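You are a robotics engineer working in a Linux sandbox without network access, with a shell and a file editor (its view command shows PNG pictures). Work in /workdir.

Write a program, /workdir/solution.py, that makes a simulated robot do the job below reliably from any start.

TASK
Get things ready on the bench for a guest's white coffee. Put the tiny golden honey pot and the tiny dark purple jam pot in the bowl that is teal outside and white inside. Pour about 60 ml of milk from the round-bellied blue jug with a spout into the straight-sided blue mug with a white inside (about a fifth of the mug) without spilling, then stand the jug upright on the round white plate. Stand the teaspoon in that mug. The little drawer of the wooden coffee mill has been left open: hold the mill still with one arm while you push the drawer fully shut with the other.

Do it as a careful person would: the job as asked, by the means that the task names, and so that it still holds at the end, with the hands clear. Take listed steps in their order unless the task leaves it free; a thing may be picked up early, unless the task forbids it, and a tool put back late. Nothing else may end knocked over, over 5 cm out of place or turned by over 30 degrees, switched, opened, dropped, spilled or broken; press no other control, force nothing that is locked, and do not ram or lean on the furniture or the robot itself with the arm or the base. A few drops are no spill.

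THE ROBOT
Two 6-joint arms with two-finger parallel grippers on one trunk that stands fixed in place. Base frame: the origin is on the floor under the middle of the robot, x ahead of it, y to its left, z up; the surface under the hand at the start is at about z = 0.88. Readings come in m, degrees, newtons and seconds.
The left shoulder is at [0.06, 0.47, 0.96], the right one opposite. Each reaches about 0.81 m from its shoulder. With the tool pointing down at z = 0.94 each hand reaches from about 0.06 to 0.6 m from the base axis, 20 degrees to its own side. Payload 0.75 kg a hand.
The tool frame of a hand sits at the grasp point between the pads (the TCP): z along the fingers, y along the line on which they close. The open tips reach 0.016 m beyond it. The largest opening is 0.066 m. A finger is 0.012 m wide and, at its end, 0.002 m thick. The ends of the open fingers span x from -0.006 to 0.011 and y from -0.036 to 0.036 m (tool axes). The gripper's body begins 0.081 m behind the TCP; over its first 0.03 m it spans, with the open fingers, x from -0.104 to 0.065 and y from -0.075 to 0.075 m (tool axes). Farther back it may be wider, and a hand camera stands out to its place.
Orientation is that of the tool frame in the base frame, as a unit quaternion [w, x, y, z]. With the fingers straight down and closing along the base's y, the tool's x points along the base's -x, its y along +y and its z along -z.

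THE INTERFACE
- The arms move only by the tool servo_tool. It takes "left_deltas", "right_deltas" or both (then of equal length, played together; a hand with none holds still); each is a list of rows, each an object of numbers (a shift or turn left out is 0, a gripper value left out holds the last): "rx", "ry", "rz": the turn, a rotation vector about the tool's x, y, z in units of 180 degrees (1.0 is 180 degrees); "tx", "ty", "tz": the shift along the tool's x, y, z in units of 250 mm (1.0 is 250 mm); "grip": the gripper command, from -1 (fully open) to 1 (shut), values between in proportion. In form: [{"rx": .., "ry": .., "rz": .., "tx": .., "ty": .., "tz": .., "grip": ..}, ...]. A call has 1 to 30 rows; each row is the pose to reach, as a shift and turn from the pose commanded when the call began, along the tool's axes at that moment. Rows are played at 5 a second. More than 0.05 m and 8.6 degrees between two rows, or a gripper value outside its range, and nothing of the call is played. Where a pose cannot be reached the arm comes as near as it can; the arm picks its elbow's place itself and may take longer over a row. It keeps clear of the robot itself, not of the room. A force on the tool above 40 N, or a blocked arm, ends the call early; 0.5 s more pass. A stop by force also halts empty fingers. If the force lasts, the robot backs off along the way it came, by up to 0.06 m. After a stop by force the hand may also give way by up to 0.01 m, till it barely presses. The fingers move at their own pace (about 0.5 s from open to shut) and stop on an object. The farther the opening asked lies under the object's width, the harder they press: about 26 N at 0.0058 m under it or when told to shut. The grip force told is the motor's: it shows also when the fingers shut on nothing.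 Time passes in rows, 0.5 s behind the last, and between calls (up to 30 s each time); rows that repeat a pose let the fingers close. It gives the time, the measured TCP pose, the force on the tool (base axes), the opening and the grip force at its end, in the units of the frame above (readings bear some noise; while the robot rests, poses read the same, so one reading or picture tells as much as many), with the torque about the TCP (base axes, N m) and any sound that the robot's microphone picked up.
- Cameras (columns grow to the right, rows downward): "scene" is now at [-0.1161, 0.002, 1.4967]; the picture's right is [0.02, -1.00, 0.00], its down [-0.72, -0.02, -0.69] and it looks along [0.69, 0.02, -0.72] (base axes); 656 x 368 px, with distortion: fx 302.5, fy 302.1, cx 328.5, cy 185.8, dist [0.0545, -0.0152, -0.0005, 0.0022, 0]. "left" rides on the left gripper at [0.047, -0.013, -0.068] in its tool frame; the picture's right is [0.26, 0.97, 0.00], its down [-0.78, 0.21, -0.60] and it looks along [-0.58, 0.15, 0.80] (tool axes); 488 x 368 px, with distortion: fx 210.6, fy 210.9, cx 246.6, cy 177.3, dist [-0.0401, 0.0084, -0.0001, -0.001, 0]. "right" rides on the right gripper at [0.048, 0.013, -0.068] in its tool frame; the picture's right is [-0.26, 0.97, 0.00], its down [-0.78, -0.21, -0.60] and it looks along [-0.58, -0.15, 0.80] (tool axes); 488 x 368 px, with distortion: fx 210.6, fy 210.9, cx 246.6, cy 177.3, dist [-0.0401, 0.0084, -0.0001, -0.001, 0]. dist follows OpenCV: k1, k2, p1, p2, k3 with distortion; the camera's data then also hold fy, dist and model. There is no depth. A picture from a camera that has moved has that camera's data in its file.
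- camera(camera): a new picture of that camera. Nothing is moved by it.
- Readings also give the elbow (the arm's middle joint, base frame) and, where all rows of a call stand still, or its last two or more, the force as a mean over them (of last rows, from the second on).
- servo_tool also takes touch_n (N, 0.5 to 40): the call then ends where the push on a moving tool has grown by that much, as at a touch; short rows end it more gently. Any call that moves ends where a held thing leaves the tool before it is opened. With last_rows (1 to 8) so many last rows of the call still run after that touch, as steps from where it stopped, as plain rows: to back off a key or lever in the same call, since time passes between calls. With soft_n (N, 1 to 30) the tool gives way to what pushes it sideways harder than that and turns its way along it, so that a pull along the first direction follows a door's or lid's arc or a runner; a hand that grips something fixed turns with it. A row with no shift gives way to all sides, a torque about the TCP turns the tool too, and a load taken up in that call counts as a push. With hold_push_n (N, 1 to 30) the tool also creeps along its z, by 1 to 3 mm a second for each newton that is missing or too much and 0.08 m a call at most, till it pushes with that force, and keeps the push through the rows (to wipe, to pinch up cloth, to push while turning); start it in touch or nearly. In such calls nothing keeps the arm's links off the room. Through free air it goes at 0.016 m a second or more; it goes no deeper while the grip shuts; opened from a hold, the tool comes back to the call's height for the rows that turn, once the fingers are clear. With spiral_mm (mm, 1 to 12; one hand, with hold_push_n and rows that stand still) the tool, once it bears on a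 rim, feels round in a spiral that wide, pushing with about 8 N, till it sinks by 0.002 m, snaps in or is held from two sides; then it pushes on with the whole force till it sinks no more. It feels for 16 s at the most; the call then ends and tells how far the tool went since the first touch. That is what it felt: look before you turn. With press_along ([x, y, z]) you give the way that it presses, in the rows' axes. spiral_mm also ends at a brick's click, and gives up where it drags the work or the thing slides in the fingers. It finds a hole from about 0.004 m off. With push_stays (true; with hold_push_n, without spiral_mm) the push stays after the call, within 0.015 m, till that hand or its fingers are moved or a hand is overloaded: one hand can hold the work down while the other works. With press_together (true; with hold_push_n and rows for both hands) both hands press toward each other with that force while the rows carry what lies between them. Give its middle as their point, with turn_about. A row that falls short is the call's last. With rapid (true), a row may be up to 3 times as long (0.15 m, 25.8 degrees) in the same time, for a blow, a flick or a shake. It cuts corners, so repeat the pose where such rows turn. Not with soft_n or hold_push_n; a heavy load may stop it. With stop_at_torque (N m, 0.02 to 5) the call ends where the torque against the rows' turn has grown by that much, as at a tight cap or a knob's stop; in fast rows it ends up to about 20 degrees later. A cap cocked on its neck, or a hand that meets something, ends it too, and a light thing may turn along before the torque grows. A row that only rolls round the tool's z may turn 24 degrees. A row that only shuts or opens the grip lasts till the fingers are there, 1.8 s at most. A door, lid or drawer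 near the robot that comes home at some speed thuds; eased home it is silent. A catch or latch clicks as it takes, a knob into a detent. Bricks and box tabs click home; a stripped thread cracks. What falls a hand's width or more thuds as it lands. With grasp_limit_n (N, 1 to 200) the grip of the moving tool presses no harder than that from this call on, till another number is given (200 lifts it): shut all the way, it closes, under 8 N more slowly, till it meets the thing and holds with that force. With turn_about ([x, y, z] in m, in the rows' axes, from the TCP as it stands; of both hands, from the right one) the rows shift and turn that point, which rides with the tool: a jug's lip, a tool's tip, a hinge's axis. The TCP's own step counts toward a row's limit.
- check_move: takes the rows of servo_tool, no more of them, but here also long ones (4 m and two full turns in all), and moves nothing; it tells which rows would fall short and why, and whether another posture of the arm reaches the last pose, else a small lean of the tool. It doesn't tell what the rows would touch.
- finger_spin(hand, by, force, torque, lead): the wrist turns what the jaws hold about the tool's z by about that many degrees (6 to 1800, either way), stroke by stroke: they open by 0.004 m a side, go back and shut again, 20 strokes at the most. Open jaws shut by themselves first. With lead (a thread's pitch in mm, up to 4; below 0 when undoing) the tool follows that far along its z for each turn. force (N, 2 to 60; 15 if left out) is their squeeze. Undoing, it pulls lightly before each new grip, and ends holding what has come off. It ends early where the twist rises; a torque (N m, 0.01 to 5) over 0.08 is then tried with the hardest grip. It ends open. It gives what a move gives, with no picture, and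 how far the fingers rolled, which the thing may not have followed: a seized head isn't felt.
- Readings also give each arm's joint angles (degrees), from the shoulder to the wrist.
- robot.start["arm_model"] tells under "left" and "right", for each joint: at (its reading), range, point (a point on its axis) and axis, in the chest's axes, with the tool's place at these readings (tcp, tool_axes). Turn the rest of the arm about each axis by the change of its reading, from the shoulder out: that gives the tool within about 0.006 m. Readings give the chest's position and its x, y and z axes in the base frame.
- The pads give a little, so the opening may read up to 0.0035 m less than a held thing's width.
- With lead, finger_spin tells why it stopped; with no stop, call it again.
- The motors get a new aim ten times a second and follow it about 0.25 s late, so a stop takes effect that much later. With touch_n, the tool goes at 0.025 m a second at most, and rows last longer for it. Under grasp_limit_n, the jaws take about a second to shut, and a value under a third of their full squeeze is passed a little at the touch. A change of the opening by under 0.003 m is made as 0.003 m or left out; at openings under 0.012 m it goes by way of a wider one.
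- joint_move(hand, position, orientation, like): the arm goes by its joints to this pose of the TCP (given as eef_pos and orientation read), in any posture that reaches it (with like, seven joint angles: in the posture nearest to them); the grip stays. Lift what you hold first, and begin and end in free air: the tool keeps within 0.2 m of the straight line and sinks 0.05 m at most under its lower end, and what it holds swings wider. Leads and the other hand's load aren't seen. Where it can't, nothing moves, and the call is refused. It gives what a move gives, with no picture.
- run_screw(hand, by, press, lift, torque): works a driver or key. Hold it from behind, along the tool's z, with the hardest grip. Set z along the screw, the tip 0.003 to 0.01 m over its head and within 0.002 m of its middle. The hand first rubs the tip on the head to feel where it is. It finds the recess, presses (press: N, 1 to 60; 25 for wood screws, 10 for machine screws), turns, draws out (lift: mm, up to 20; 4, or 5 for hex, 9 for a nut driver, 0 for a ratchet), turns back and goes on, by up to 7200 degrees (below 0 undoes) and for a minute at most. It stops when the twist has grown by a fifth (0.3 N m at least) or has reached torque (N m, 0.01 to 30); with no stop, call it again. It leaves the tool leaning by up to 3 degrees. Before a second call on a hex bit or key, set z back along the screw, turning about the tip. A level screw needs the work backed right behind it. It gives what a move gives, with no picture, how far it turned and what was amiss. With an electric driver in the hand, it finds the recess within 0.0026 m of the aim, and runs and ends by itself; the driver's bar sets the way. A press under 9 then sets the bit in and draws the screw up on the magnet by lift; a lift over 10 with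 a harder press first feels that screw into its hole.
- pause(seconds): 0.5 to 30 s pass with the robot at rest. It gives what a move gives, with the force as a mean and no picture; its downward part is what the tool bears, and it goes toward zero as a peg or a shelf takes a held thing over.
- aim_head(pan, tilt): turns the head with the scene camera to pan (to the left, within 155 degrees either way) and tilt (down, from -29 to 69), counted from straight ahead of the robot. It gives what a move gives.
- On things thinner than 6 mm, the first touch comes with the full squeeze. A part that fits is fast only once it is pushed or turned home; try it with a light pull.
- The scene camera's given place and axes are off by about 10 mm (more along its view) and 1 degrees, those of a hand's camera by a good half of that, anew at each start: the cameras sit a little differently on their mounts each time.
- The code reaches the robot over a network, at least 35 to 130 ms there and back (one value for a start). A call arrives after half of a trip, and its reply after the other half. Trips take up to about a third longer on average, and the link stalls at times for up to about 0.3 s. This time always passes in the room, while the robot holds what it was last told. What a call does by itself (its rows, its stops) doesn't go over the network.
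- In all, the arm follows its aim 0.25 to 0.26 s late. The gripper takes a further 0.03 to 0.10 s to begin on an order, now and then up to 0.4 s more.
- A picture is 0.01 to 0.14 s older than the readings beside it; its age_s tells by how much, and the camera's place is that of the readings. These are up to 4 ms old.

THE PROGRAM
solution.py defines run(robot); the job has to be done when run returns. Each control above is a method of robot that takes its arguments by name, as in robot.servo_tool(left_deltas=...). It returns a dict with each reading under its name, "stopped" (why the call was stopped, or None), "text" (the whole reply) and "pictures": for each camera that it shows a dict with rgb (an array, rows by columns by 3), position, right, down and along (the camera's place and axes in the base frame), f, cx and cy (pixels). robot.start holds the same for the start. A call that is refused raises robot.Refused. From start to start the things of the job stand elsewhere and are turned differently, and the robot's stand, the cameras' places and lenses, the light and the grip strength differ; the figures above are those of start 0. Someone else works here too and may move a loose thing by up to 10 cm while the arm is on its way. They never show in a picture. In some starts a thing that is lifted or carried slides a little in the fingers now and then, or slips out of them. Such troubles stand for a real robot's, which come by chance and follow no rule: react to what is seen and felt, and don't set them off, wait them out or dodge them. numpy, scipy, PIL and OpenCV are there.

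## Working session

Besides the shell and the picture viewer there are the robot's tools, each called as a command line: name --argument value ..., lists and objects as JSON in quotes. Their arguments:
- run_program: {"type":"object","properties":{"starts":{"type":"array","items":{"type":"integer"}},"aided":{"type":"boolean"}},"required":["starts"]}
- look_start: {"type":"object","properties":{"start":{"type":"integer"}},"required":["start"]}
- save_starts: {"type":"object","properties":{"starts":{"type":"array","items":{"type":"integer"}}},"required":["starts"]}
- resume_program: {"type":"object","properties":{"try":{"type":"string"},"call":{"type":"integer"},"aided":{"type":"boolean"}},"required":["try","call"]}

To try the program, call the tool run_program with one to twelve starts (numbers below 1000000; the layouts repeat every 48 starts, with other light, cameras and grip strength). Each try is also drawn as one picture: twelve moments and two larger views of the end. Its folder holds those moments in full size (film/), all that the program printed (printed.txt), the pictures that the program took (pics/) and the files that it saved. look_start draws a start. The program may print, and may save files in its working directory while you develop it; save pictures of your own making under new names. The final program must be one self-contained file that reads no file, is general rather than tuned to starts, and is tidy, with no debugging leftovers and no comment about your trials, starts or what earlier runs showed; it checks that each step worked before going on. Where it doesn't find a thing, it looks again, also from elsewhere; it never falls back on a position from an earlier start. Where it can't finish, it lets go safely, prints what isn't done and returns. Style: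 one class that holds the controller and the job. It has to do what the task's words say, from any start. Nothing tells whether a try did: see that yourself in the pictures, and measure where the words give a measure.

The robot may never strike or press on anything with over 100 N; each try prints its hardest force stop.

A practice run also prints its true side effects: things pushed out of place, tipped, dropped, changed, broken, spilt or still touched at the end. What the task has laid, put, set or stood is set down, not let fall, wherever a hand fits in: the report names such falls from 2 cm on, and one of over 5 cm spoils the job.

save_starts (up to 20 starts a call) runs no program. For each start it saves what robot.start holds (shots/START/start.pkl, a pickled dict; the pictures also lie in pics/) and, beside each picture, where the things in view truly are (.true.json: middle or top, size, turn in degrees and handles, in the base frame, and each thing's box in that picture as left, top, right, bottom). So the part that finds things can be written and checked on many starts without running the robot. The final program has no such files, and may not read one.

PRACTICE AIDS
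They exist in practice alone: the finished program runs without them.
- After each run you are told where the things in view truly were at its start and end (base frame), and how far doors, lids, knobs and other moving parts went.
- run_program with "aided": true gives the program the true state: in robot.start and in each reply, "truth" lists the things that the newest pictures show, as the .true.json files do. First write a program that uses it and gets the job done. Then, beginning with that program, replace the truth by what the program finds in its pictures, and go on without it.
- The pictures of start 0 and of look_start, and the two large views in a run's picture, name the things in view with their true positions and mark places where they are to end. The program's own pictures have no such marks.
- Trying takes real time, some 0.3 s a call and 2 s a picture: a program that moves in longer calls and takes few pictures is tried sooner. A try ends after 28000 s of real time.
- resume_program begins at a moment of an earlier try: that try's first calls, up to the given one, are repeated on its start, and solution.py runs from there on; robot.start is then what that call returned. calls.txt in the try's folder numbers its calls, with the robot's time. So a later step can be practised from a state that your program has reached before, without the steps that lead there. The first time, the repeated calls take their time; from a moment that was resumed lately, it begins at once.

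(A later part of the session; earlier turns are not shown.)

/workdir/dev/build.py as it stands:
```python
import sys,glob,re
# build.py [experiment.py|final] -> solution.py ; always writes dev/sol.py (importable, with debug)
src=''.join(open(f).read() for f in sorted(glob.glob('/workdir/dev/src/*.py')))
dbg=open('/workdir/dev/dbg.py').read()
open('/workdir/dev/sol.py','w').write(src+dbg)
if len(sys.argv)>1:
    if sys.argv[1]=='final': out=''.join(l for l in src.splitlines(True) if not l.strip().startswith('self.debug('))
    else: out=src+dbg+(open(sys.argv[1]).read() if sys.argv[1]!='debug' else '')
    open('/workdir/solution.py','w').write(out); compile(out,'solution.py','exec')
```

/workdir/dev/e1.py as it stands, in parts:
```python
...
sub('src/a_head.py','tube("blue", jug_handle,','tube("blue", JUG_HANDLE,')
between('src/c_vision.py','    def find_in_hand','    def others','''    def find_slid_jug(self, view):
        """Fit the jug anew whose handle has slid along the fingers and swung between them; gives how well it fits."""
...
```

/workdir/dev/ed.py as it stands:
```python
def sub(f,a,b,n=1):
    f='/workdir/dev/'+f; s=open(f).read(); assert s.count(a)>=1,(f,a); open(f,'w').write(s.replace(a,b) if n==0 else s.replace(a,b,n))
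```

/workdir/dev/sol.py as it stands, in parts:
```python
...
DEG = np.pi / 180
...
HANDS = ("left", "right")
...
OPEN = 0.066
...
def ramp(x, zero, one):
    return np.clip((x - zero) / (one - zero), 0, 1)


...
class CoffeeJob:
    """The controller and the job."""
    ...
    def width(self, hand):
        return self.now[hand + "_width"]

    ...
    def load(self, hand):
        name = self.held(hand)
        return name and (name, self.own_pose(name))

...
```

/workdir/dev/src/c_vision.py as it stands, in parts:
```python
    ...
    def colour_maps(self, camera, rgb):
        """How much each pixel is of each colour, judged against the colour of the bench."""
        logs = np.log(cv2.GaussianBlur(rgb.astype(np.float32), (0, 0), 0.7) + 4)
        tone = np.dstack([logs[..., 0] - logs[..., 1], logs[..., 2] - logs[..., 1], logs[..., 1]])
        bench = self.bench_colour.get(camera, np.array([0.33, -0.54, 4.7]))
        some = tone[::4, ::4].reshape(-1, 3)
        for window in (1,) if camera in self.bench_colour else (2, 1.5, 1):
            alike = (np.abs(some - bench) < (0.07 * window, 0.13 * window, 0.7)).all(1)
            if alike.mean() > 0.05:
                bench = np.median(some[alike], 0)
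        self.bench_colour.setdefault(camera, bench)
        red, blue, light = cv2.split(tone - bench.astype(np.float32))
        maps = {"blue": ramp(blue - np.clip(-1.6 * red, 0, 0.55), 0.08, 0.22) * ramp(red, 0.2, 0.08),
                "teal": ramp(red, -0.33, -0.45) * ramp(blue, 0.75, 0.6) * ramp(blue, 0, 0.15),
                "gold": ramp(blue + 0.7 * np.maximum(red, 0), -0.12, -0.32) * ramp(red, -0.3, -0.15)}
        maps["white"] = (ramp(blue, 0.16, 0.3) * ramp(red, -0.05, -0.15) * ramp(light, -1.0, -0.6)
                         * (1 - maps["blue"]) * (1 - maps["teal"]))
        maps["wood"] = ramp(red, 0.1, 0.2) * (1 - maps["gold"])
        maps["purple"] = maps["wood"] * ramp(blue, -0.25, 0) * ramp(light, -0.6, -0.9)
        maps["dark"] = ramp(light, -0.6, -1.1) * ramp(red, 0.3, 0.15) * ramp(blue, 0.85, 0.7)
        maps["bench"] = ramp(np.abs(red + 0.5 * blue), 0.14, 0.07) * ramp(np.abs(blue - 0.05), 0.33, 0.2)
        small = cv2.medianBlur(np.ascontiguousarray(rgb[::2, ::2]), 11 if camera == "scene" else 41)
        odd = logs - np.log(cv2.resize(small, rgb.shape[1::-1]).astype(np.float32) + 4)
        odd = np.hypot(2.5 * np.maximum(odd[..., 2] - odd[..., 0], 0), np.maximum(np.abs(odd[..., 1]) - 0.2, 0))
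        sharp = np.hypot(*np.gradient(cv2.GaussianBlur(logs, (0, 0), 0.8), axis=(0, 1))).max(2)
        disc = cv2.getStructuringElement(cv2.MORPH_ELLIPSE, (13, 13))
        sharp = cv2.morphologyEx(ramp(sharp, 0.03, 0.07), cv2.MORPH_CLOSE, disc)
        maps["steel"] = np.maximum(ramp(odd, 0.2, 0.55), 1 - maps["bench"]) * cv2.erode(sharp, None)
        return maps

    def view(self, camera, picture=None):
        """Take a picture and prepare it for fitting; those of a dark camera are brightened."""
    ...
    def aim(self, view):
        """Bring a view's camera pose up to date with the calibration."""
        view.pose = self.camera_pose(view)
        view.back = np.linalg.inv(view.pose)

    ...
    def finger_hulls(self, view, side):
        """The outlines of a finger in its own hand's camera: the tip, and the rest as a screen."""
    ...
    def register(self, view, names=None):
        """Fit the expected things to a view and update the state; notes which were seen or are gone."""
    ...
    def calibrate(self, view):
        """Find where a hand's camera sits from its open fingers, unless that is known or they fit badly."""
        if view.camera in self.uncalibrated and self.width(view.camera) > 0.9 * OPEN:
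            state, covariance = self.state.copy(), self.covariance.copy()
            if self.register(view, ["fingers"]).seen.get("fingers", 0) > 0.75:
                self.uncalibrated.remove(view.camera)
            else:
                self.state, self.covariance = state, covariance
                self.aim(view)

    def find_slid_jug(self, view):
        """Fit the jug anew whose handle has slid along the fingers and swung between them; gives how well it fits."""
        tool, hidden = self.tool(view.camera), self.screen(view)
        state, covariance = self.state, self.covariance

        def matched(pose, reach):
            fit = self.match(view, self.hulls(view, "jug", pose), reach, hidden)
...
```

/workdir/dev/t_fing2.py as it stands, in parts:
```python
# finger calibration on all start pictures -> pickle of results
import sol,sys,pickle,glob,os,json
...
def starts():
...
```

```bash
cd /workdir/dev; grep -n '"dark"' src/*.py; cp src/c_vision.py /tmp/c_vision_old.py; cat > t_fing3.py <<'EOF'
import pickle,sys,numpy as np
from t_fing2 import *
A,B=(pickle.load(open(f,'rb')) for f in sys.argv[1:3])
d={k:np.linalg.norm((A[k]['state']-B[k]['state'])[:3]) for k in A}
print('diff mm pct',np.percentile(list(d.values()),[50,90,95,99,100]).round(2))
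ks=sorted(d,key=lambda k:-d[k])[:int(sys.argv[3]) if len(sys.argv)>3 else 12]; ims=[]
ST={n:st for n,st in starts() if any(k[0]==n for k in ks)}
for k in ks:
    print(k,round(d[k],1),A[k]['state'][:3].round(1),round(A[k]['seen'],2),np.round(A[k]['scores'],2),'|',B[k]['state'][:3].round(1),round(B[k]['seen'],2),np.round(B[k]['scores'],2))
    rgb=ST[k[0]]['pictures'][k[1]]['rgb'][:,:,::-1]; rgb=np.uint8(255*(rgb/255.)**0.5)
    c=np.array([246,165]); z=1.7; im=cv2.warpAffine(rgb,np.c_[np.eye(2)*z,np.array([220,130])-c*z],(440,260),flags=cv2.INTER_CUBIC)
    for R,col in ((A,(0,0,255)),(B,(0,255,0))):
        for p in R[k]['px']: cv2.polylines(im,[np.int32((p-c)*z+(220,130))],True,col,1)
    cv2.putText(im,k[0]+k[1],(4,14),0,0.5,(0,255,255),1); ims.append(im)
ims+= [ims[0]*0]*(-len(ims)%3); cv2.imwrite('v.png',np.vstack([np.hstack(ims[i:i+3]) for i in range(0,len(ims),3)]))
EOF
cat > e_tmp.py <<'EOF'
from ed import sub
sub('src/c_vision.py','''        maps["dark"] = ramp(light, -0.6, -1.1) * ramp(red, 0.3, 0.15) * ramp(blue, 0.85, 0.7)
''','''        grey = ramp(blue, 0.15, 0.3) * ramp(red, 0.0, -0.1)
        maps["dark"] = ramp(light - 0.35 * grey, -0.6, -1.1) * ramp(red, 0.3, 0.15) * ramp(blue, 0.85, 0.7)
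''')
EOF
PYTHONPATH=. python3 e_tmp.py; python3 build.py; export OMP_NUM_THREADS=1; python3 t_fing2.py fing_1.pkl; python3 t_fing3.py fing_old.pkl fing_1.pkl
```

```text
src/c_vision.py:22:        maps["dark"] = ramp(light, -0.6, -1.1) * ramp(red, 0.3, 0.15) * ramp(blue, 0.85, 0.7)
src/c_vision.py:103:                  for colour, points in (("dark", tip + middle), ("any", middle + root))]
458 seen [0.   0.49 0.52 0.67 0.76 0.92 0.98] min score [0.   0.4  0.43 0.46 0.53 0.7  0.82]
diff mm pct [ 0.02  0.5   5.51 23.42 28.23]
('257', 'right') 28.2 [ -8.1   3.2 -11.5] 0.94 [0.65 0.76] | [ 0.1 -3.8 14.6] 0.54 [0.89 0.58]
('229', 'right') 27.9 [ -2.    9.9 -13.1] 0.96 [0.78 0.64] | [ 4.6  2.  12.8] 0.45 [0.84 0.55]
('267', 'right') 27.1 [ -1.8  -0.7 -14.2] 0.97 [0.68 0.73] | [ 5.1 -6.3 11.4] 0.56 [0.86 0.56]
('58', 'right') 25.9 [-7.5  2.2 -7.7] 0.81 [0.55 0.82] | [ 0.4 -4.1 16.2] 0.49 [0.86 0.58]
('5096', 'right') 25.4 [-2.3  3.6 -9.8] 0.94 [0.79 0.65] | [ 4.1 -2.3 14.1] 0.46 [0.87 0.56]
('1', 'right') 21.9 [-6.8  0.2 -2.8] 0.96 [0.82 0.68] | [ 0.1 -5.  17.3] 0.53 [0.9  0.58]
('212', 'right') 21.2 [-6.7  3.2 -0.9] 0.98 [0.61 0.79] | [-0.1 -2.1 18.5] 0.52 [0.86 0.61]
('5047', 'right') 14.7 [-0.4  1.1 14.6] 0.65 [0.7] | [0. 0. 0.] 0 [0.47]
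('252', 'right') 13.5 [-5.7  2.3 -1.6] 0.96 [0.78 0.7 ] | [-1.6 -1.2 10.8] 0.53 [0.9  0.57]
('221', 'right') 11.0 [-1.1 11.  -0.2] 0.3 [0.78] | [0. 0. 0.] 0 [0.45 0.55]
('5002', 'right') 10.0 [-4.5  3.6 -0.7] 0.97 [0.58 0.82] | [-1.8  0.8  8.5] 0.5 [0.87 0.54]
('5078', 'right') 8.4 [-4.3 -6.6 -4.8] 0.89 [0.56 0.88] | [ -2.1  -4.9 -12.7] 1.0 [0.8  0.87]
```

View /workdir/dev/v.png

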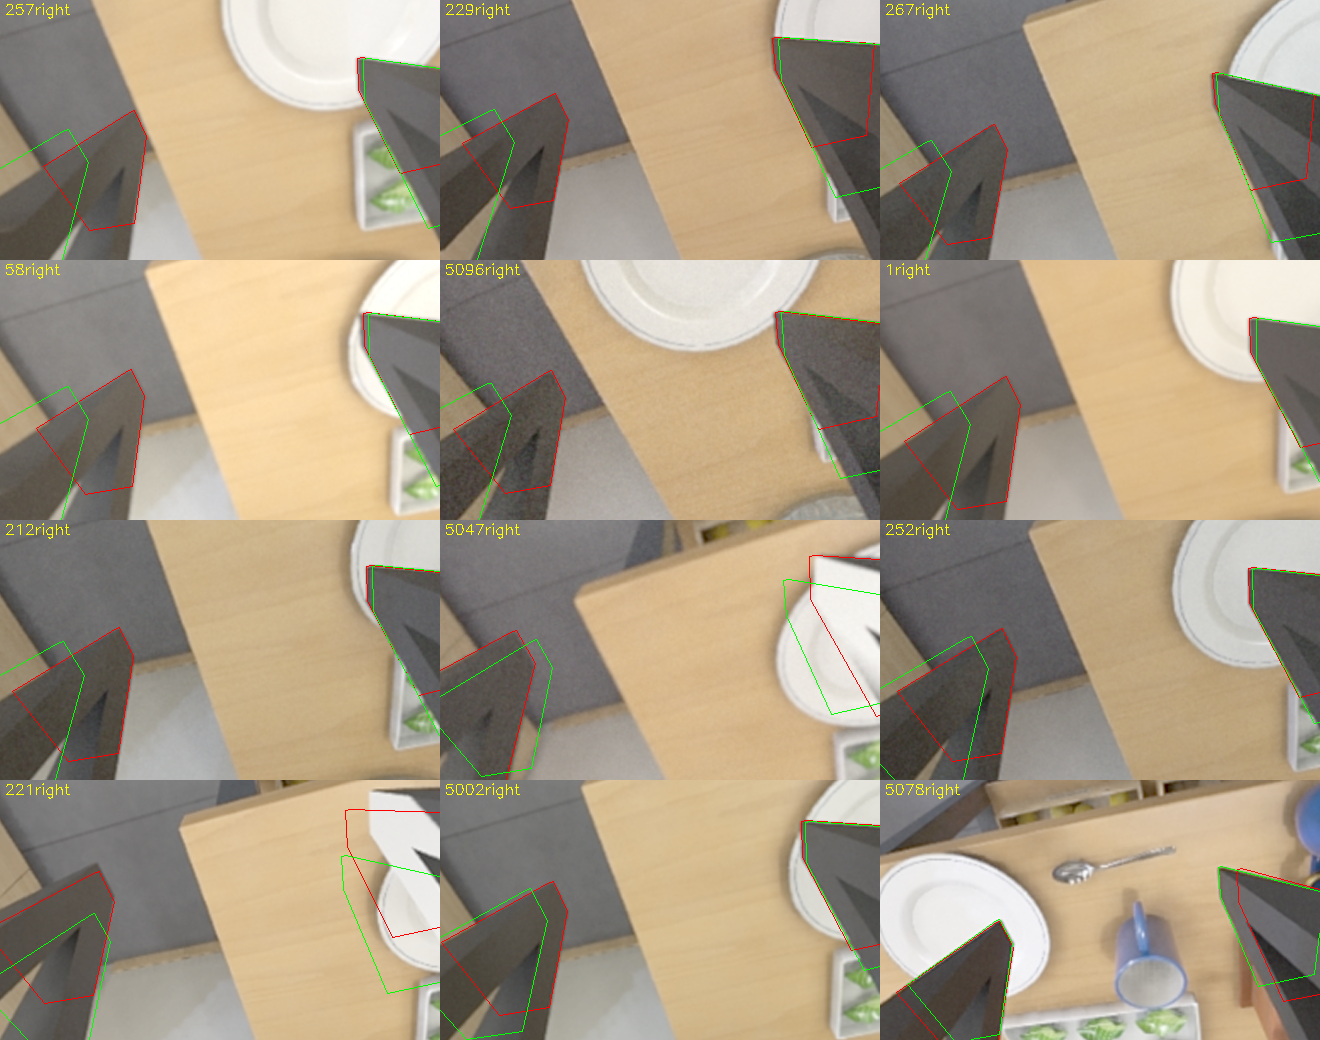

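```bash
cd /workdir/dev; cp /tmp/c_vision_old.py src/c_vision.py; cat > e_tmp.py <<'EOF'
from ed import sub
c='src/c_vision.py'
sub(c,'''        maps["dark"] = ramp(light, -0.6, -1.1) * ramp(red, 0.3, 0.15) * ramp(blue, 0.85, 0.7)
''','''        grey, dull = ramp(blue, 0.15, 0.3) * ramp(red, 0.0, -0.1), ramp(red, 0.3, 0.15) * ramp(blue, 0.85, 0.7)
        maps["darks"] = [ramp(light - lit * grey, -0.6, -1.1) * dull for lit in (0.0, 0.2, 0.4)]
''')
sub(c,'''        """Find where a hand's camera sits from its open fingers, unless that is known or they fit badly."""
        if view.camera in self.uncalibrated and self.width(view.camera) > 0.9 * OPEN:
            state, covariance = self.state.copy(), self.covariance.copy()
            if self.register(view, ["fingers"]).seen.get("fingers", 0) > 0.75:
                self.uncalibrated.remove(view.camera)
            else:
                self.state, self.covariance = state, covariance
                self.aim(view)
''','''        """Find where a hand's camera sits from its open fingers, unless that is known or they fit badly.

        A lit finger may be as grey as the floor, so several bounds of what counts as dark are tried.
        """
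        if view.camera in self.uncalibrated and self.width(view.camera) > 0.9 * OPEN:
            before = best = Record(fit=0.75, state=self.state, covariance=self.covariance)
            for dark in view.maps["darks"]:
                self.state, self.covariance, view.maps["dark"] = before.state.copy(), before.covariance.copy(), dark
                fit = self.register(view, ["fingers"]).seen.get("fingers", 0)
                if fit > best.fit:
                    best = Record(fit=fit, state=self.state, covariance=self.covariance)
                    self.uncalibrated.discard(view.camera)
            self.state, self.covariance = best.state, best.covariance
            self.aim(view)
''')
EOF
PYTHONPATH=. python3 e_tmp.py; python3 build.py; cat > t_fing4.py <<'EOF'
from t_fing2 import *
R={}; log=[]
reg=CoffeeJob.register
def spy(self,v,names=None):
    r=reg(self,v,names); log.append((round(float(v.seen.get('fingers',0)),2),(self.state[self.slot[v.camera]][:3]*1e3).round(1))); return r
CoffeeJob.register=spy
for n,st in starts():
    for h in HANDS:
        log.clear(); J=CoffeeJob(Record(start=st)); v=J.view(h,st['pictures'][h])
        R[n,h]=dict(state=J.state[J.slot[h]]*np.r_[[1e3]*3,[1/DEG]*3],seen=max(l[0] for l in log),scores=[l[0] for l in log],all=list(log),px=[x.pixels for x in J.finger_hulls(v,1)[:1]+J.finger_hulls(v,-1)[:1]])
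pickle.dump(R,open('fing_2.pkl','wb'))
print(np.percentile([r['seen'] for r in R.values()],[0,1,2,5,10,25,50]).round(2))
for k in sorted(R,key=lambda k:R[k]['seen'])[:14]: print(k,R[k]['all'])
EOF
export OMP_NUM_THREADS=1; python3 t_fing4.py; python3 t_fing3.py fing_old.pkl fing_2.pkl
```

```text
[0.53 0.88 0.91 0.94 0.95 0.97 0.99]
('5031', 'right') [(0.53, array([-0.2, -3.1, 17.8])), (0.53, array([-0.2, -3.1, 17.8])), (0.52, array([-0.6, -2.8, 16.7]))]
('5047', 'right') [(0.65, array([-0.4,  1.1, 14.6])), (0.0, array([0., 0., 0.])), (0.0, array([0., 0., 0.]))]
('5047', 'left') [(0.84, array([5.2, 4.2, 6.3])), (0.82, array([5.2, 4.2, 6.3])), (0.77, array([5.2, 4.2, 6.3]))]
('5035', 'right') [(0.86, array([2.4, 2.3, 0.9])), (0.73, array([2.4, 2.4, 0.6])), (0.73, array([2.4, 2.4, 0.6]))]
('5069', 'right') [(0.86, array([ 1.6, -0.3,  8.5])), (0.84, array([ 1.6, -0.3,  8.4])), (0.75, array([ 1.6, -0.3,  8.4]))]
('34', 'right') [(0.89, array([-3.7,  0.7, -5.9])), (0.76, array([-3.8,  1.4, -7. ])), (0.71, array([-3.8,  1.3, -6.9]))]
('5041', 'right') [(0.9, array([ 2.7,  7.3, -3.2])), (0.68, array([ 2.7,  7.5, -3.5])), (0.67, array([ 2.8,  7.5, -3.5]))]
('221', 'right') [(0.3, array([-1.1, 11. , -0.2])), (0.9, array([-6.8,  9.6, 17.9])), (0.0, array([0., 0., 0.]))]
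('8', 'right') [(0.91, array([ 2.6,  2. , -3.6])), (0.75, array([ 2.6,  2.1, -3.8])), (0.76, array([ 2.6,  2.1, -3.8]))]
('5020', 'right') [(0.91, array([ 3.3,  0.4, -3. ])), (0.84, array([ 3.4,  0.4, -3.1])), (0.84, array([ 3.4,  0.4, -3.1]))]
('5032', 'left') [(0.91, array([-0.8, -3.3, -1.5])), (0.91, array([-0.8, -3.3, -1.5])), (0.91, array([-0.8, -3.3, -1.5]))]
('5088', 'right') [(0.91, array([-1.6,  1.6, -1.4])), (0.72, array([-1.5,  1.5, -1.1])), (0.71, array([-1.5,  1.5, -1.1]))]
('37', 'right') [(0.92, array([-2.4,  1.8, 13.7])), (0.77, array([-2.8,  2.3, 12.6])), (0.75, array([-3. ,  2.6, 12. ]))]
('59', 'right') [(0.92, array([ 2. , -0.1, -4.2])), (0.77, array([ 2. , -0.1, -4.3])), (0.77, array([ 2. , -0.1, -4.3]))]
diff mm pct [ 0.    0.    0.04  8.17 18.97]
('221', 'right') 19.0 [-1.1 11.  -0.2] 0.3 [0.78] | [-6.8  9.6 17.9] 0.9 [0.3 0.9 0. ]
('5031', 'right') 18.0 [-0.2 -3.1 17.8] 0.53 [0.79 0.63] | [0. 0. 0.] 0.53 [0.53 0.53 0.52]
('5047', 'right') 14.7 [-0.4  1.1 14.6] 0.65 [0.7] | [0. 0. 0.] 0.65 [0.65 0.   0.  ]
('5078', 'right') 8.3 [-4.3 -6.6 -4.8] 0.89 [0.56 0.88] | [ -2.2  -4.9 -12.7] 1.0 [0.89 1.   1.  ]
('278', 'right') 8.3 [-1.9 -0.9 -2.4] 0.91 [0.61 0.93] | [  0.4   1.1 -10.1] 1.0 [0.91 1.   1.  ]
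('16', 'right') 8.1 [-1.1  3.1 -5.7] 0.9 [0.65 0.92] | [  1.1   5.1 -13.2] 1.0 [0.9 1.  1. ]
('5056', 'right') 7.8 [ 0.8  1.4 -7.8] 0.91 [0.59 0.91] | [  3.1   3.3 -15. ] 1.0 [0.91 1.   1.  ]
('5064', 'right') 7.0 [ 0.7 -2.8  4. ] 0.91 [0.64 0.92] | [ 2.9 -1.1 -2.4] 1.0 [0.91 1.   1.  ]
('5095', 'right') 7.0 [ 1.4 -4.7  2.9] 0.9 [0.61 0.93] | [ 3.7 -3.1 -3.5] 0.99 [0.9  0.99 0.99]
('256', 'right') 6.9 [ 4.2 -3.2 -0.3] 0.91 [0.64 0.91] | [ 6.4 -1.5 -6.5] 0.99 [0.91 0.99 0.99]
('12', 'right') 6.9 [ 0.4 -5.8 -1.3] 0.91 [0.64 0.91] | [ 2.5 -4.3 -7.7] 1.0 [0.91 1.   0.99]
('5081', 'right') 6.5 [ 5.2 -6.8  1.4] 0.86 [0.57 0.82] | [ 7.2 -5.2 -4.5] 0.92 [0.86 0.91 0.92]
```

View /workdir/dev/v.png

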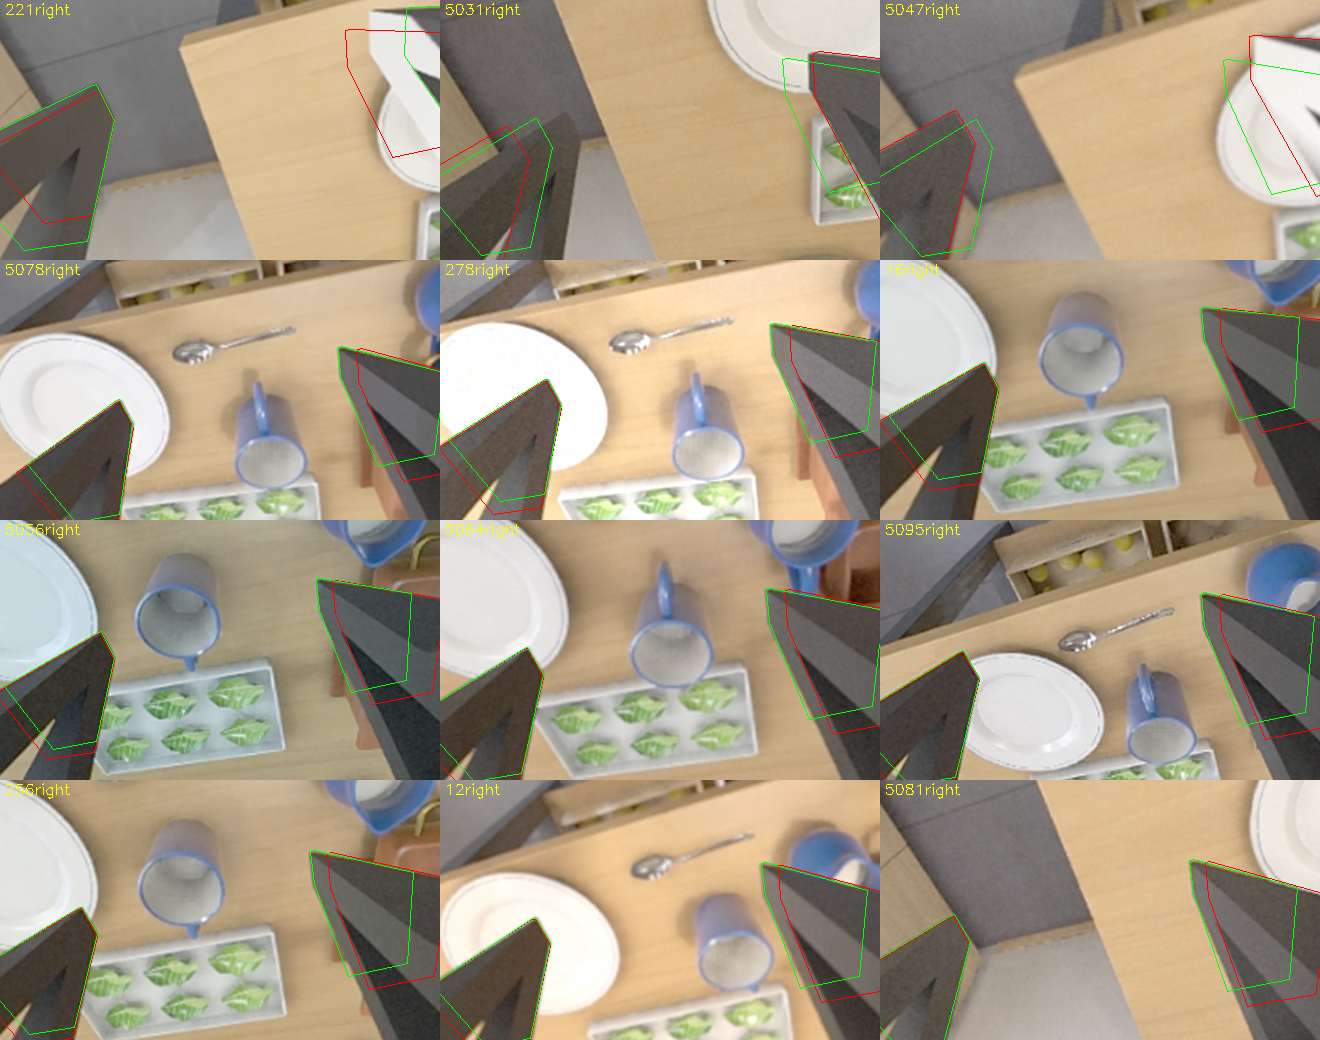

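```bash
cd /workdir/dev; ls; wc -l src/*.py; grep -n "darks\|def calibrate\|def finger" src/*.py
```

```text
boxcal.py
boxcal2.py
build.py
col0.py
col1.pkl
col1.py
crops.py
dbg.py
e1.py
e2.py
e3.py
e_tmp.py
ed.py
err.py
fake.py
final_054.py
fing.py
fing_1.pkl
fing_2.pkl
fing_old.pkl
first.pkl
fit1.py
fit2.pkl
fit2.py
fric.py
j1.txt
j2.txt
kin.py
lg.py
m.py
mkres.py
ov_001_left.jpg
ov_002_right.jpg
ov_003_scene.jpg
ov_004_left.jpg
ov_005_right.jpg
ov_006_scene.jpg
ov_007_right.jpg
ov_008_scene.jpg
ov_009_right.jpg
ov_010_scene.jpg
ov_011_left.jpg
ov_012_right.jpg
p1.py
p2.py
poses.pkl
rec.py
replay.py
shapes0.py
sheet.py
sheet0.png
sheet1.png
sheet2.png
sheet3.png
snap.py
sol.py
sol_044.py
sp.pkl
sp2.png
sp30.png
spoonviews.pkl
src
src_old_012
src_old_015
src_old_016
src_old_020
src_old_021
src_old_044
src_old_048
src_old_052
t_creep.py
t_expo.py
t_f.py
t_find.py
t_fing.py
t_fing2.py
t_fing3.py
t_fing4.py
t_first.py
t_g.py
t_gain.py
t_h.py
t_held.py
t_held2.py
t_held3.py
t_held4.py
t_job.py
t_jug.py
t_level.py
t_level2.py
t_link.py
t_look.py
t_m.py
t_milk.py
t_mill.py
t_mill2.py
t_mill3.py
t_mv.py
t_n.py
t_near.py
t_p.py
t_pd.py
t_q3.py
t_q4.py
t_r.py
t_refit.py
t_refit2.py
t_roll.py
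t_s.py
t_seen.py
t_slid.py
t_slide.py
t_slides.py
t_sp.py
t_sp2.py
t_sp3.py
t_tip.py
t_x.py
tf.txt
v.png
v1.png
vis.py
x_back.py
x_g.py
x_gather.py
x_go.py
x_handle.py
x_handle2.py
x_margin.py
x_mill.py
x_pour.py
x_slip.py
x_sp.py
x_swing.py
x_swing2.py
x_up.py
x_wall.py
   215 src/a_head.py
   134 src/b_state.py
   512 src/c_vision.py
   317 src/d_motion.py
   241 src/e_handling.py
   493 src/f_job.py
  1912 total
src/a_head.py:92:def fingertips(x, z, heading, lean, roll):
src/c_vision.py:23:        maps["darks"] = [ramp(light - lit * grey, -0.6, -1.1) * dull for lit in (0.0, 0.2, 0.4)]
src/c_vision.py:98:    def finger_hulls(self, view, side):
src/c_vision.py:347:    def calibrate(self, view):
src/c_vision.py:354:            for dark in view.maps["darks"]:
```

```bash
cd /workdir/dev; cat t_fing4.py; echo ------; cat t_fing3.py; echo -----; cat t_fing2.py
```

```text
from t_fing2 import *
R={}; log=[]
reg=CoffeeJob.register
def spy(self,v,names=None):
    r=reg(self,v,names); log.append((round(float(v.seen.get('fingers',0)),2),(self.state[self.slot[v.camera]][:3]*1e3).round(1))); return r
CoffeeJob.register=spy
for n,st in starts():
    for h in HANDS:
        log.clear(); J=CoffeeJob(Record(start=st)); v=J.view(h,st['pictures'][h])
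        R[n,h]=dict(state=J.state[J.slot[h]]*np.r_[[1e3]*3,[1/DEG]*3],seen=max(l[0] for l in log),scores=[l[0] for l in log],all=list(log),px=[x.pixels for x in J.finger_hulls(v,1)[:1]+J.finger_hulls(v,-1)[:1]])
pickle.dump(R,open('fing_2.pkl','wb'))
print(np.percentile([r['seen'] for r in R.values()],[0,1,2,5,10,25,50]).round(2))
for k in sorted(R,key=lambda k:R[k]['seen'])[:14]: print(k,R[k]['all'])
------
import pickle,sys,numpy as np
from t_fing2 import *
A,B=(pickle.load(open(f,'rb')) for f in sys.argv[1:3])
d={k:np.linalg.norm((A[k]['state']-B[k]['state'])[:3]) for k in A}
print('diff mm pct',np.percentile(list(d.values()),[50,90,95,99,100]).round(2))
ks=sorted(d,key=lambda k:-d[k])[:int(sys.argv[3]) if len(sys.argv)>3 else 12]; ims=[]
ST={n:st for n,st in starts() if any(k[0]==n for k in ks)}
for k in ks:
    print(k,round(d[k],1),A[k]['state'][:3].round(1),round(A[k]['seen'],2),np.round(A[k]['scores'],2),'|',B[k]['state'][:3].round(1),round(B[k]['seen'],2),np.round(B[k]['scores'],2))
    rgb=ST[k[0]]['pictures'][k[1]]['rgb'][:,:,::-1]; rgb=np.uint8(255*(rgb/255.)**0.5)
    c=np.array([246,165]); z=1.7; im=cv2.warpAffine(rgb,np.c_[np.eye(2)*z,np.array([220,130])-c*z],(440,260),flags=cv2.INTER_CUBIC)
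    for R,col in ((A,(0,0,255)),(B,(0,255,0))):
        for p in R[k]['px']: cv2.polylines(im,[np.int32((p-c)*z+(220,130))],True,col,1)
    cv2.putText(im,k[0]+k[1],(4,14),0,0.5,(0,255,255),1); ims.append(im)
ims+= [ims[0]*0]*(-len(ims)%3); cv2.imwrite('v.png',np.vstack([np.hstack(ims[i:i+3]) for i in range(0,len(ims),3)]))
-----
# finger calibration on all start pictures -> pickle of results
import sol,sys,pickle,glob,os,json
from sol import *
sol.SAVE[0]=False; sol.VERBOSE.clear()
def starts():
    for d in sorted(glob.glob('/workdir/shots/*'),key=lambda d:int(d.split('/')[-1])):
        yield d.split('/')[-1],pickle.load(open(d+'/start.pkl','rb'))
    done=set()
    for f in sorted(glob.glob('/workdir/runs/0[45]*/snap.pkl')):
        d=os.path.dirname(f); n=d.split('start')[1]
        if int(n)<60 or n in done: continue
        s=pickle.load(open(f,'rb'))[0]
        if s['now']['time']>0: continue
        done.add(n); st=dict(s['now']); st['pictures']={}
        for h in HANDS:
            p=json.load(open(f'{d}/pics/000_{h}.json')); p['rgb']=np.ascontiguousarray(cv2.imread(f'{d}/pics/000_{h}.png')[:,:,::-1]); st['pictures'][h]=p
        yield n,st
def cal(st,h):
    J=CoffeeJob(Record(start=st)); J.uncalibrated=set(); v=J.view(h,st['pictures'][h]); marks,_=J.spot(v,['fingers'])
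    J.register(v,['fingers'])
    return J,v,[m.score for m in marks]
if __name__=='__main__':
    R={}
    for n,st in starts():
        for h in HANDS:
            J,v,sc=cal(st,h)
            R[n,h]=dict(state=J.state[J.slot[h]]*np.r_[[1e3]*3,[1/DEG]*3],seen=v.seen.get('fingers',0),scores=sc,px=[x.pixels for x in J.finger_hulls(v,1)[:1]+J.finger_hulls(v,-1)[:1]])
    pickle.dump(R,open(sys.argv[1],'wb'))
    print(len(R),'seen',np.percentile([r['seen'] for r in R.values()],[0,1,2,5,10,25,50]).round(2),'min score',np.percentile([min(r['scores']+[1]*(len(r['scores'])>1)+[0]*(len(r['scores'])<2)) for r in R.values()],[0,1,2,5,10,25,50]).round(2))
```

```bash
cd /workdir/dev; sed -n 1,130p src/c_vision.py
```

```text
    # ------------------------------------------------------------------ pictures

    def colour_maps(self, camera, rgb):
        """How much each pixel is of each colour, judged against the colour of the bench."""
        logs = np.log(cv2.GaussianBlur(rgb.astype(np.float32), (0, 0), 0.7) + 4)
        tone = np.dstack([logs[..., 0] - logs[..., 1], logs[..., 2] - logs[..., 1], logs[..., 1]])
        bench = self.bench_colour.get(camera, np.array([0.33, -0.54, 4.7]))
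        some = tone[::4, ::4].reshape(-1, 3)
        for window in (1,) if camera in self.bench_colour else (2, 1.5, 1):
            alike = (np.abs(some - bench) < (0.07 * window, 0.13 * window, 0.7)).all(1)
            if alike.mean() > 0.05:
                bench = np.median(some[alike], 0)
        self.bench_colour.setdefault(camera, bench)
        red, blue, light = cv2.split(tone - bench.astype(np.float32))
        maps = {"blue": ramp(blue - np.clip(-1.6 * red, 0, 0.55), 0.08, 0.22) * ramp(red, 0.2, 0.08),
                "teal": ramp(red, -0.33, -0.45) * ramp(blue, 0.75, 0.6) * ramp(blue, 0, 0.15),
                "gold": ramp(blue + 0.7 * np.maximum(red, 0), -0.12, -0.32) * ramp(red, -0.3, -0.15)}
        maps["white"] = (ramp(blue, 0.16, 0.3) * ramp(red, -0.05, -0.15) * ramp(light, -1.0, -0.6)
                         * (1 - maps["blue"]) * (1 - maps["teal"]))
        maps["wood"] = ramp(red, 0.1, 0.2) * (1 - maps["gold"])
        maps["purple"] = maps["wood"] * ramp(blue, -0.25, 0) * ramp(light, -0.6, -0.9)
        grey, dull = ramp(blue, 0.15, 0.3) * ramp(red, 0.0, -0.1), ramp(red, 0.3, 0.15) * ramp(blue, 0.85, 0.7)
        maps["darks"] = [ramp(light - lit * grey, -0.6, -1.1) * dull for lit in (0.0, 0.2, 0.4)]
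        maps["bench"] = ramp(np.abs(red + 0.5 * blue), 0.14, 0.07) * ramp(np.abs(blue - 0.05), 0.33, 0.2)
        small = cv2.medianBlur(np.ascontiguousarray(rgb[::2, ::2]), 11 if camera == "scene" else 41)
        odd = logs - np.log(cv2.resize(small, rgb.shape[1::-1]).astype(np.float32) + 4)
        odd = np.hypot(2.5 * np.maximum(odd[..., 2] - odd[..., 0], 0), np.maximum(np.abs(odd[..., 1]) - 0.2, 0))
        sharp = np.hypot(*np.gradient(cv2.GaussianBlur(logs, (0, 0), 0.8), axis=(0, 1))).max(2)
        disc = cv2.getStructuringElement(cv2.MORPH_ELLIPSE, (13, 13))
        sharp = cv2.morphologyEx(ramp(sharp, 0.03, 0.07), cv2.MORPH_CLOSE, disc)
        maps["steel"] = np.maximum(ramp(odd, 0.2, 0.55), 1 - maps["bench"]) * cv2.erode(sharp, None)
        return maps

    def view(self, camera, picture=None):
        """Take a picture and prepare it for fitting; those of a dark camera are brightened."""
        if picture is None:
            picture = self.robot.camera(camera=camera)["pictures"][camera]
        given = np.eye(4)
        given[:3] = np.array([picture[key] for key in ("right", "down", "along", "position")]).T
        given[:3, :3] = Rotation.from_matrix(given[:3, :3]).as_matrix()
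        if camera in HANDS:
            q = self.joints(camera)
            given = self.mount[camera] = np.linalg.inv(self.read_tool(camera, q)) @ given
            travel = min(1.0, np.abs(q - self.last_view.get(camera, q)).max() / (20 * DEG) + 0.2)
            self.loosen(camera + " base", 0.7 * travel, 0.1 * travel)
            self.last_view[camera] = q
        levels = picture["rgb"] + np.float32(14)
        gain = self.gain.setdefault(camera, max(1.0, 150 / np.percentile(levels[..., 0], 85)))
        rgb = np.uint8(np.clip(gain * levels - 13.5, 0, 255))
        view = Record(camera=camera, given=given, lens=picture, size=rgb.shape[:2],
                      maps=self.colour_maps(camera, rgb),
                      shade=np.sqrt(cv2.GaussianBlur(rgb.astype(np.float32), (0, 0), 0.6) + 2) / 4)
        self.aim(view)
        self.calibrate(view)
        return view

    def camera_pose(self, view):
        pose = view.given @ nudge(self.state[self.slot[view.camera]])
        return self.tool(view.camera) @ pose if view.camera in HANDS else pose

    def aim(self, view):
        """Bring a view's camera pose up to date with the calibration."""
        view.pose = self.camera_pose(view)
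        view.back = np.linalg.inv(view.pose)

    @staticmethod
    def project(view, points):
        x, y, z = moved(view.back, points).T
        x, y = x / np.maximum(z, 0.01), y / np.maximum(z, 0.01)
        lens = view.lens
        k1, k2, p1, p2 = lens.get("dist", np.zeros(4))[:4]
        square = np.minimum(x * x + y * y, 3)
        gain = 1 + k1 * square + k2 * square ** 2 + 2 * (p1 * y + p2 * x)
        return np.c_[lens["cx"] + lens["f"] * (x * gain + p2 * square),
                     lens["cy"] + lens.get("fy", lens["f"]) * (y * gain + p1 * square)]

    @staticmethod
    def sample(image, pixels):
        pixels = pixels.astype(np.float32)
        return cv2.remap(image, pixels[..., 0], pixels[..., 1], cv2.INTER_LINEAR)

    def hulls(self, view, name, pose, pieces=None):
        """The picture outlines of a thing's convex pieces."""
        result, eye = [], (view.pose - pose)[:3, 3] @ pose[:3, :3]
        for colour, points in self.things[name].pieces if pieces is None else pieces:
            edge_on = np.ptp(points[:, 2]) == 0 and eye[2] - points[0, 2] < 0.2 * np.hypot(*eye[:2])
            points = moved(pose, points)
            if edge_on or moved(view.back, points)[:, 2].min() < 0.012:
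                colour = "any"
            pixels = self.project(view, points)
            corners = cv2.convexHull(pixels.astype(np.float32), returnPoints=False)[:, 0]
            pixels = pixels[corners]
            if (pixels.max(0) > 0).all() and (pixels.min(0) < view.size[::-1]).all():
                if moved(view.back, points)[:, 2].max() > 0.02:
                    result.append(Record(name=name, colour=colour, points=points[corners], pixels=pixels))
        return result

    def finger_hulls(self, view, side):
        """The outlines of a finger in its own hand's camera: the tip, and the rest as a screen."""
        tip = [[-2.3, 0, 16], [7.5, 0, 16], [7.5, 1, 16], [-2.3, 1, 16]]
        middle = [[-8.3, 0, -15], [10, 0, -15], [14.4, 12.7, -15], [-8, 12.7, -15]]
        root = [[-18, -1, -55], [16, -1, -55], [27, 32, -55], [-18, 32, -55]]
        pieces = [(colour, (np.array(points) * MM + (0, self.width(view.camera) / 2, 0)) * (1, side, 1))
                  for colour, points in (("dark", tip + middle), ("any", middle + root))]
        return self.hulls(view, "fingers", self.tool(view.camera), pieces)

    @staticmethod
    def paint(hulls, size, origin=0.0, scale=1.0):
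        labels = np.full(size, -1, np.int16)
        for i, hull in enumerate(hulls):
            cv2.fillConvexPoly(labels, np.int32((hull.pixels - origin) * scale * 8), i, shift=3)
        return labels

    def screen(self, view, fingers=True):
        """The pixels that the robot's own parts may hide."""
        hidden = np.zeros(view.size, np.uint8)
        for hand in HANDS:
            if hand != view.camera:
                centres, radii = self.arm_balls(hand, self.joints(hand), self.width(hand))
                depths = moved(view.back, centres)[:, 2]
                for pixel, depth, radius in zip(self.project(view, centres), depths, radii):
                    if depth > 0.04:
                        size = view.lens["f"] * (1.15 * radius + 0.003) / depth
                        cv2.circle(hidden, tuple(map(int, pixel)), int(size), 1, -1)
            elif fingers:
                own = self.paint(self.finger_hulls(view, 1) + self.finger_hulls(view, -1), view.size)
                hidden |= cv2.dilate(np.uint8(own >= 0), np.ones((9, 9)))
        return hidden > 0

    def range_to(self, view, name, pose):
```

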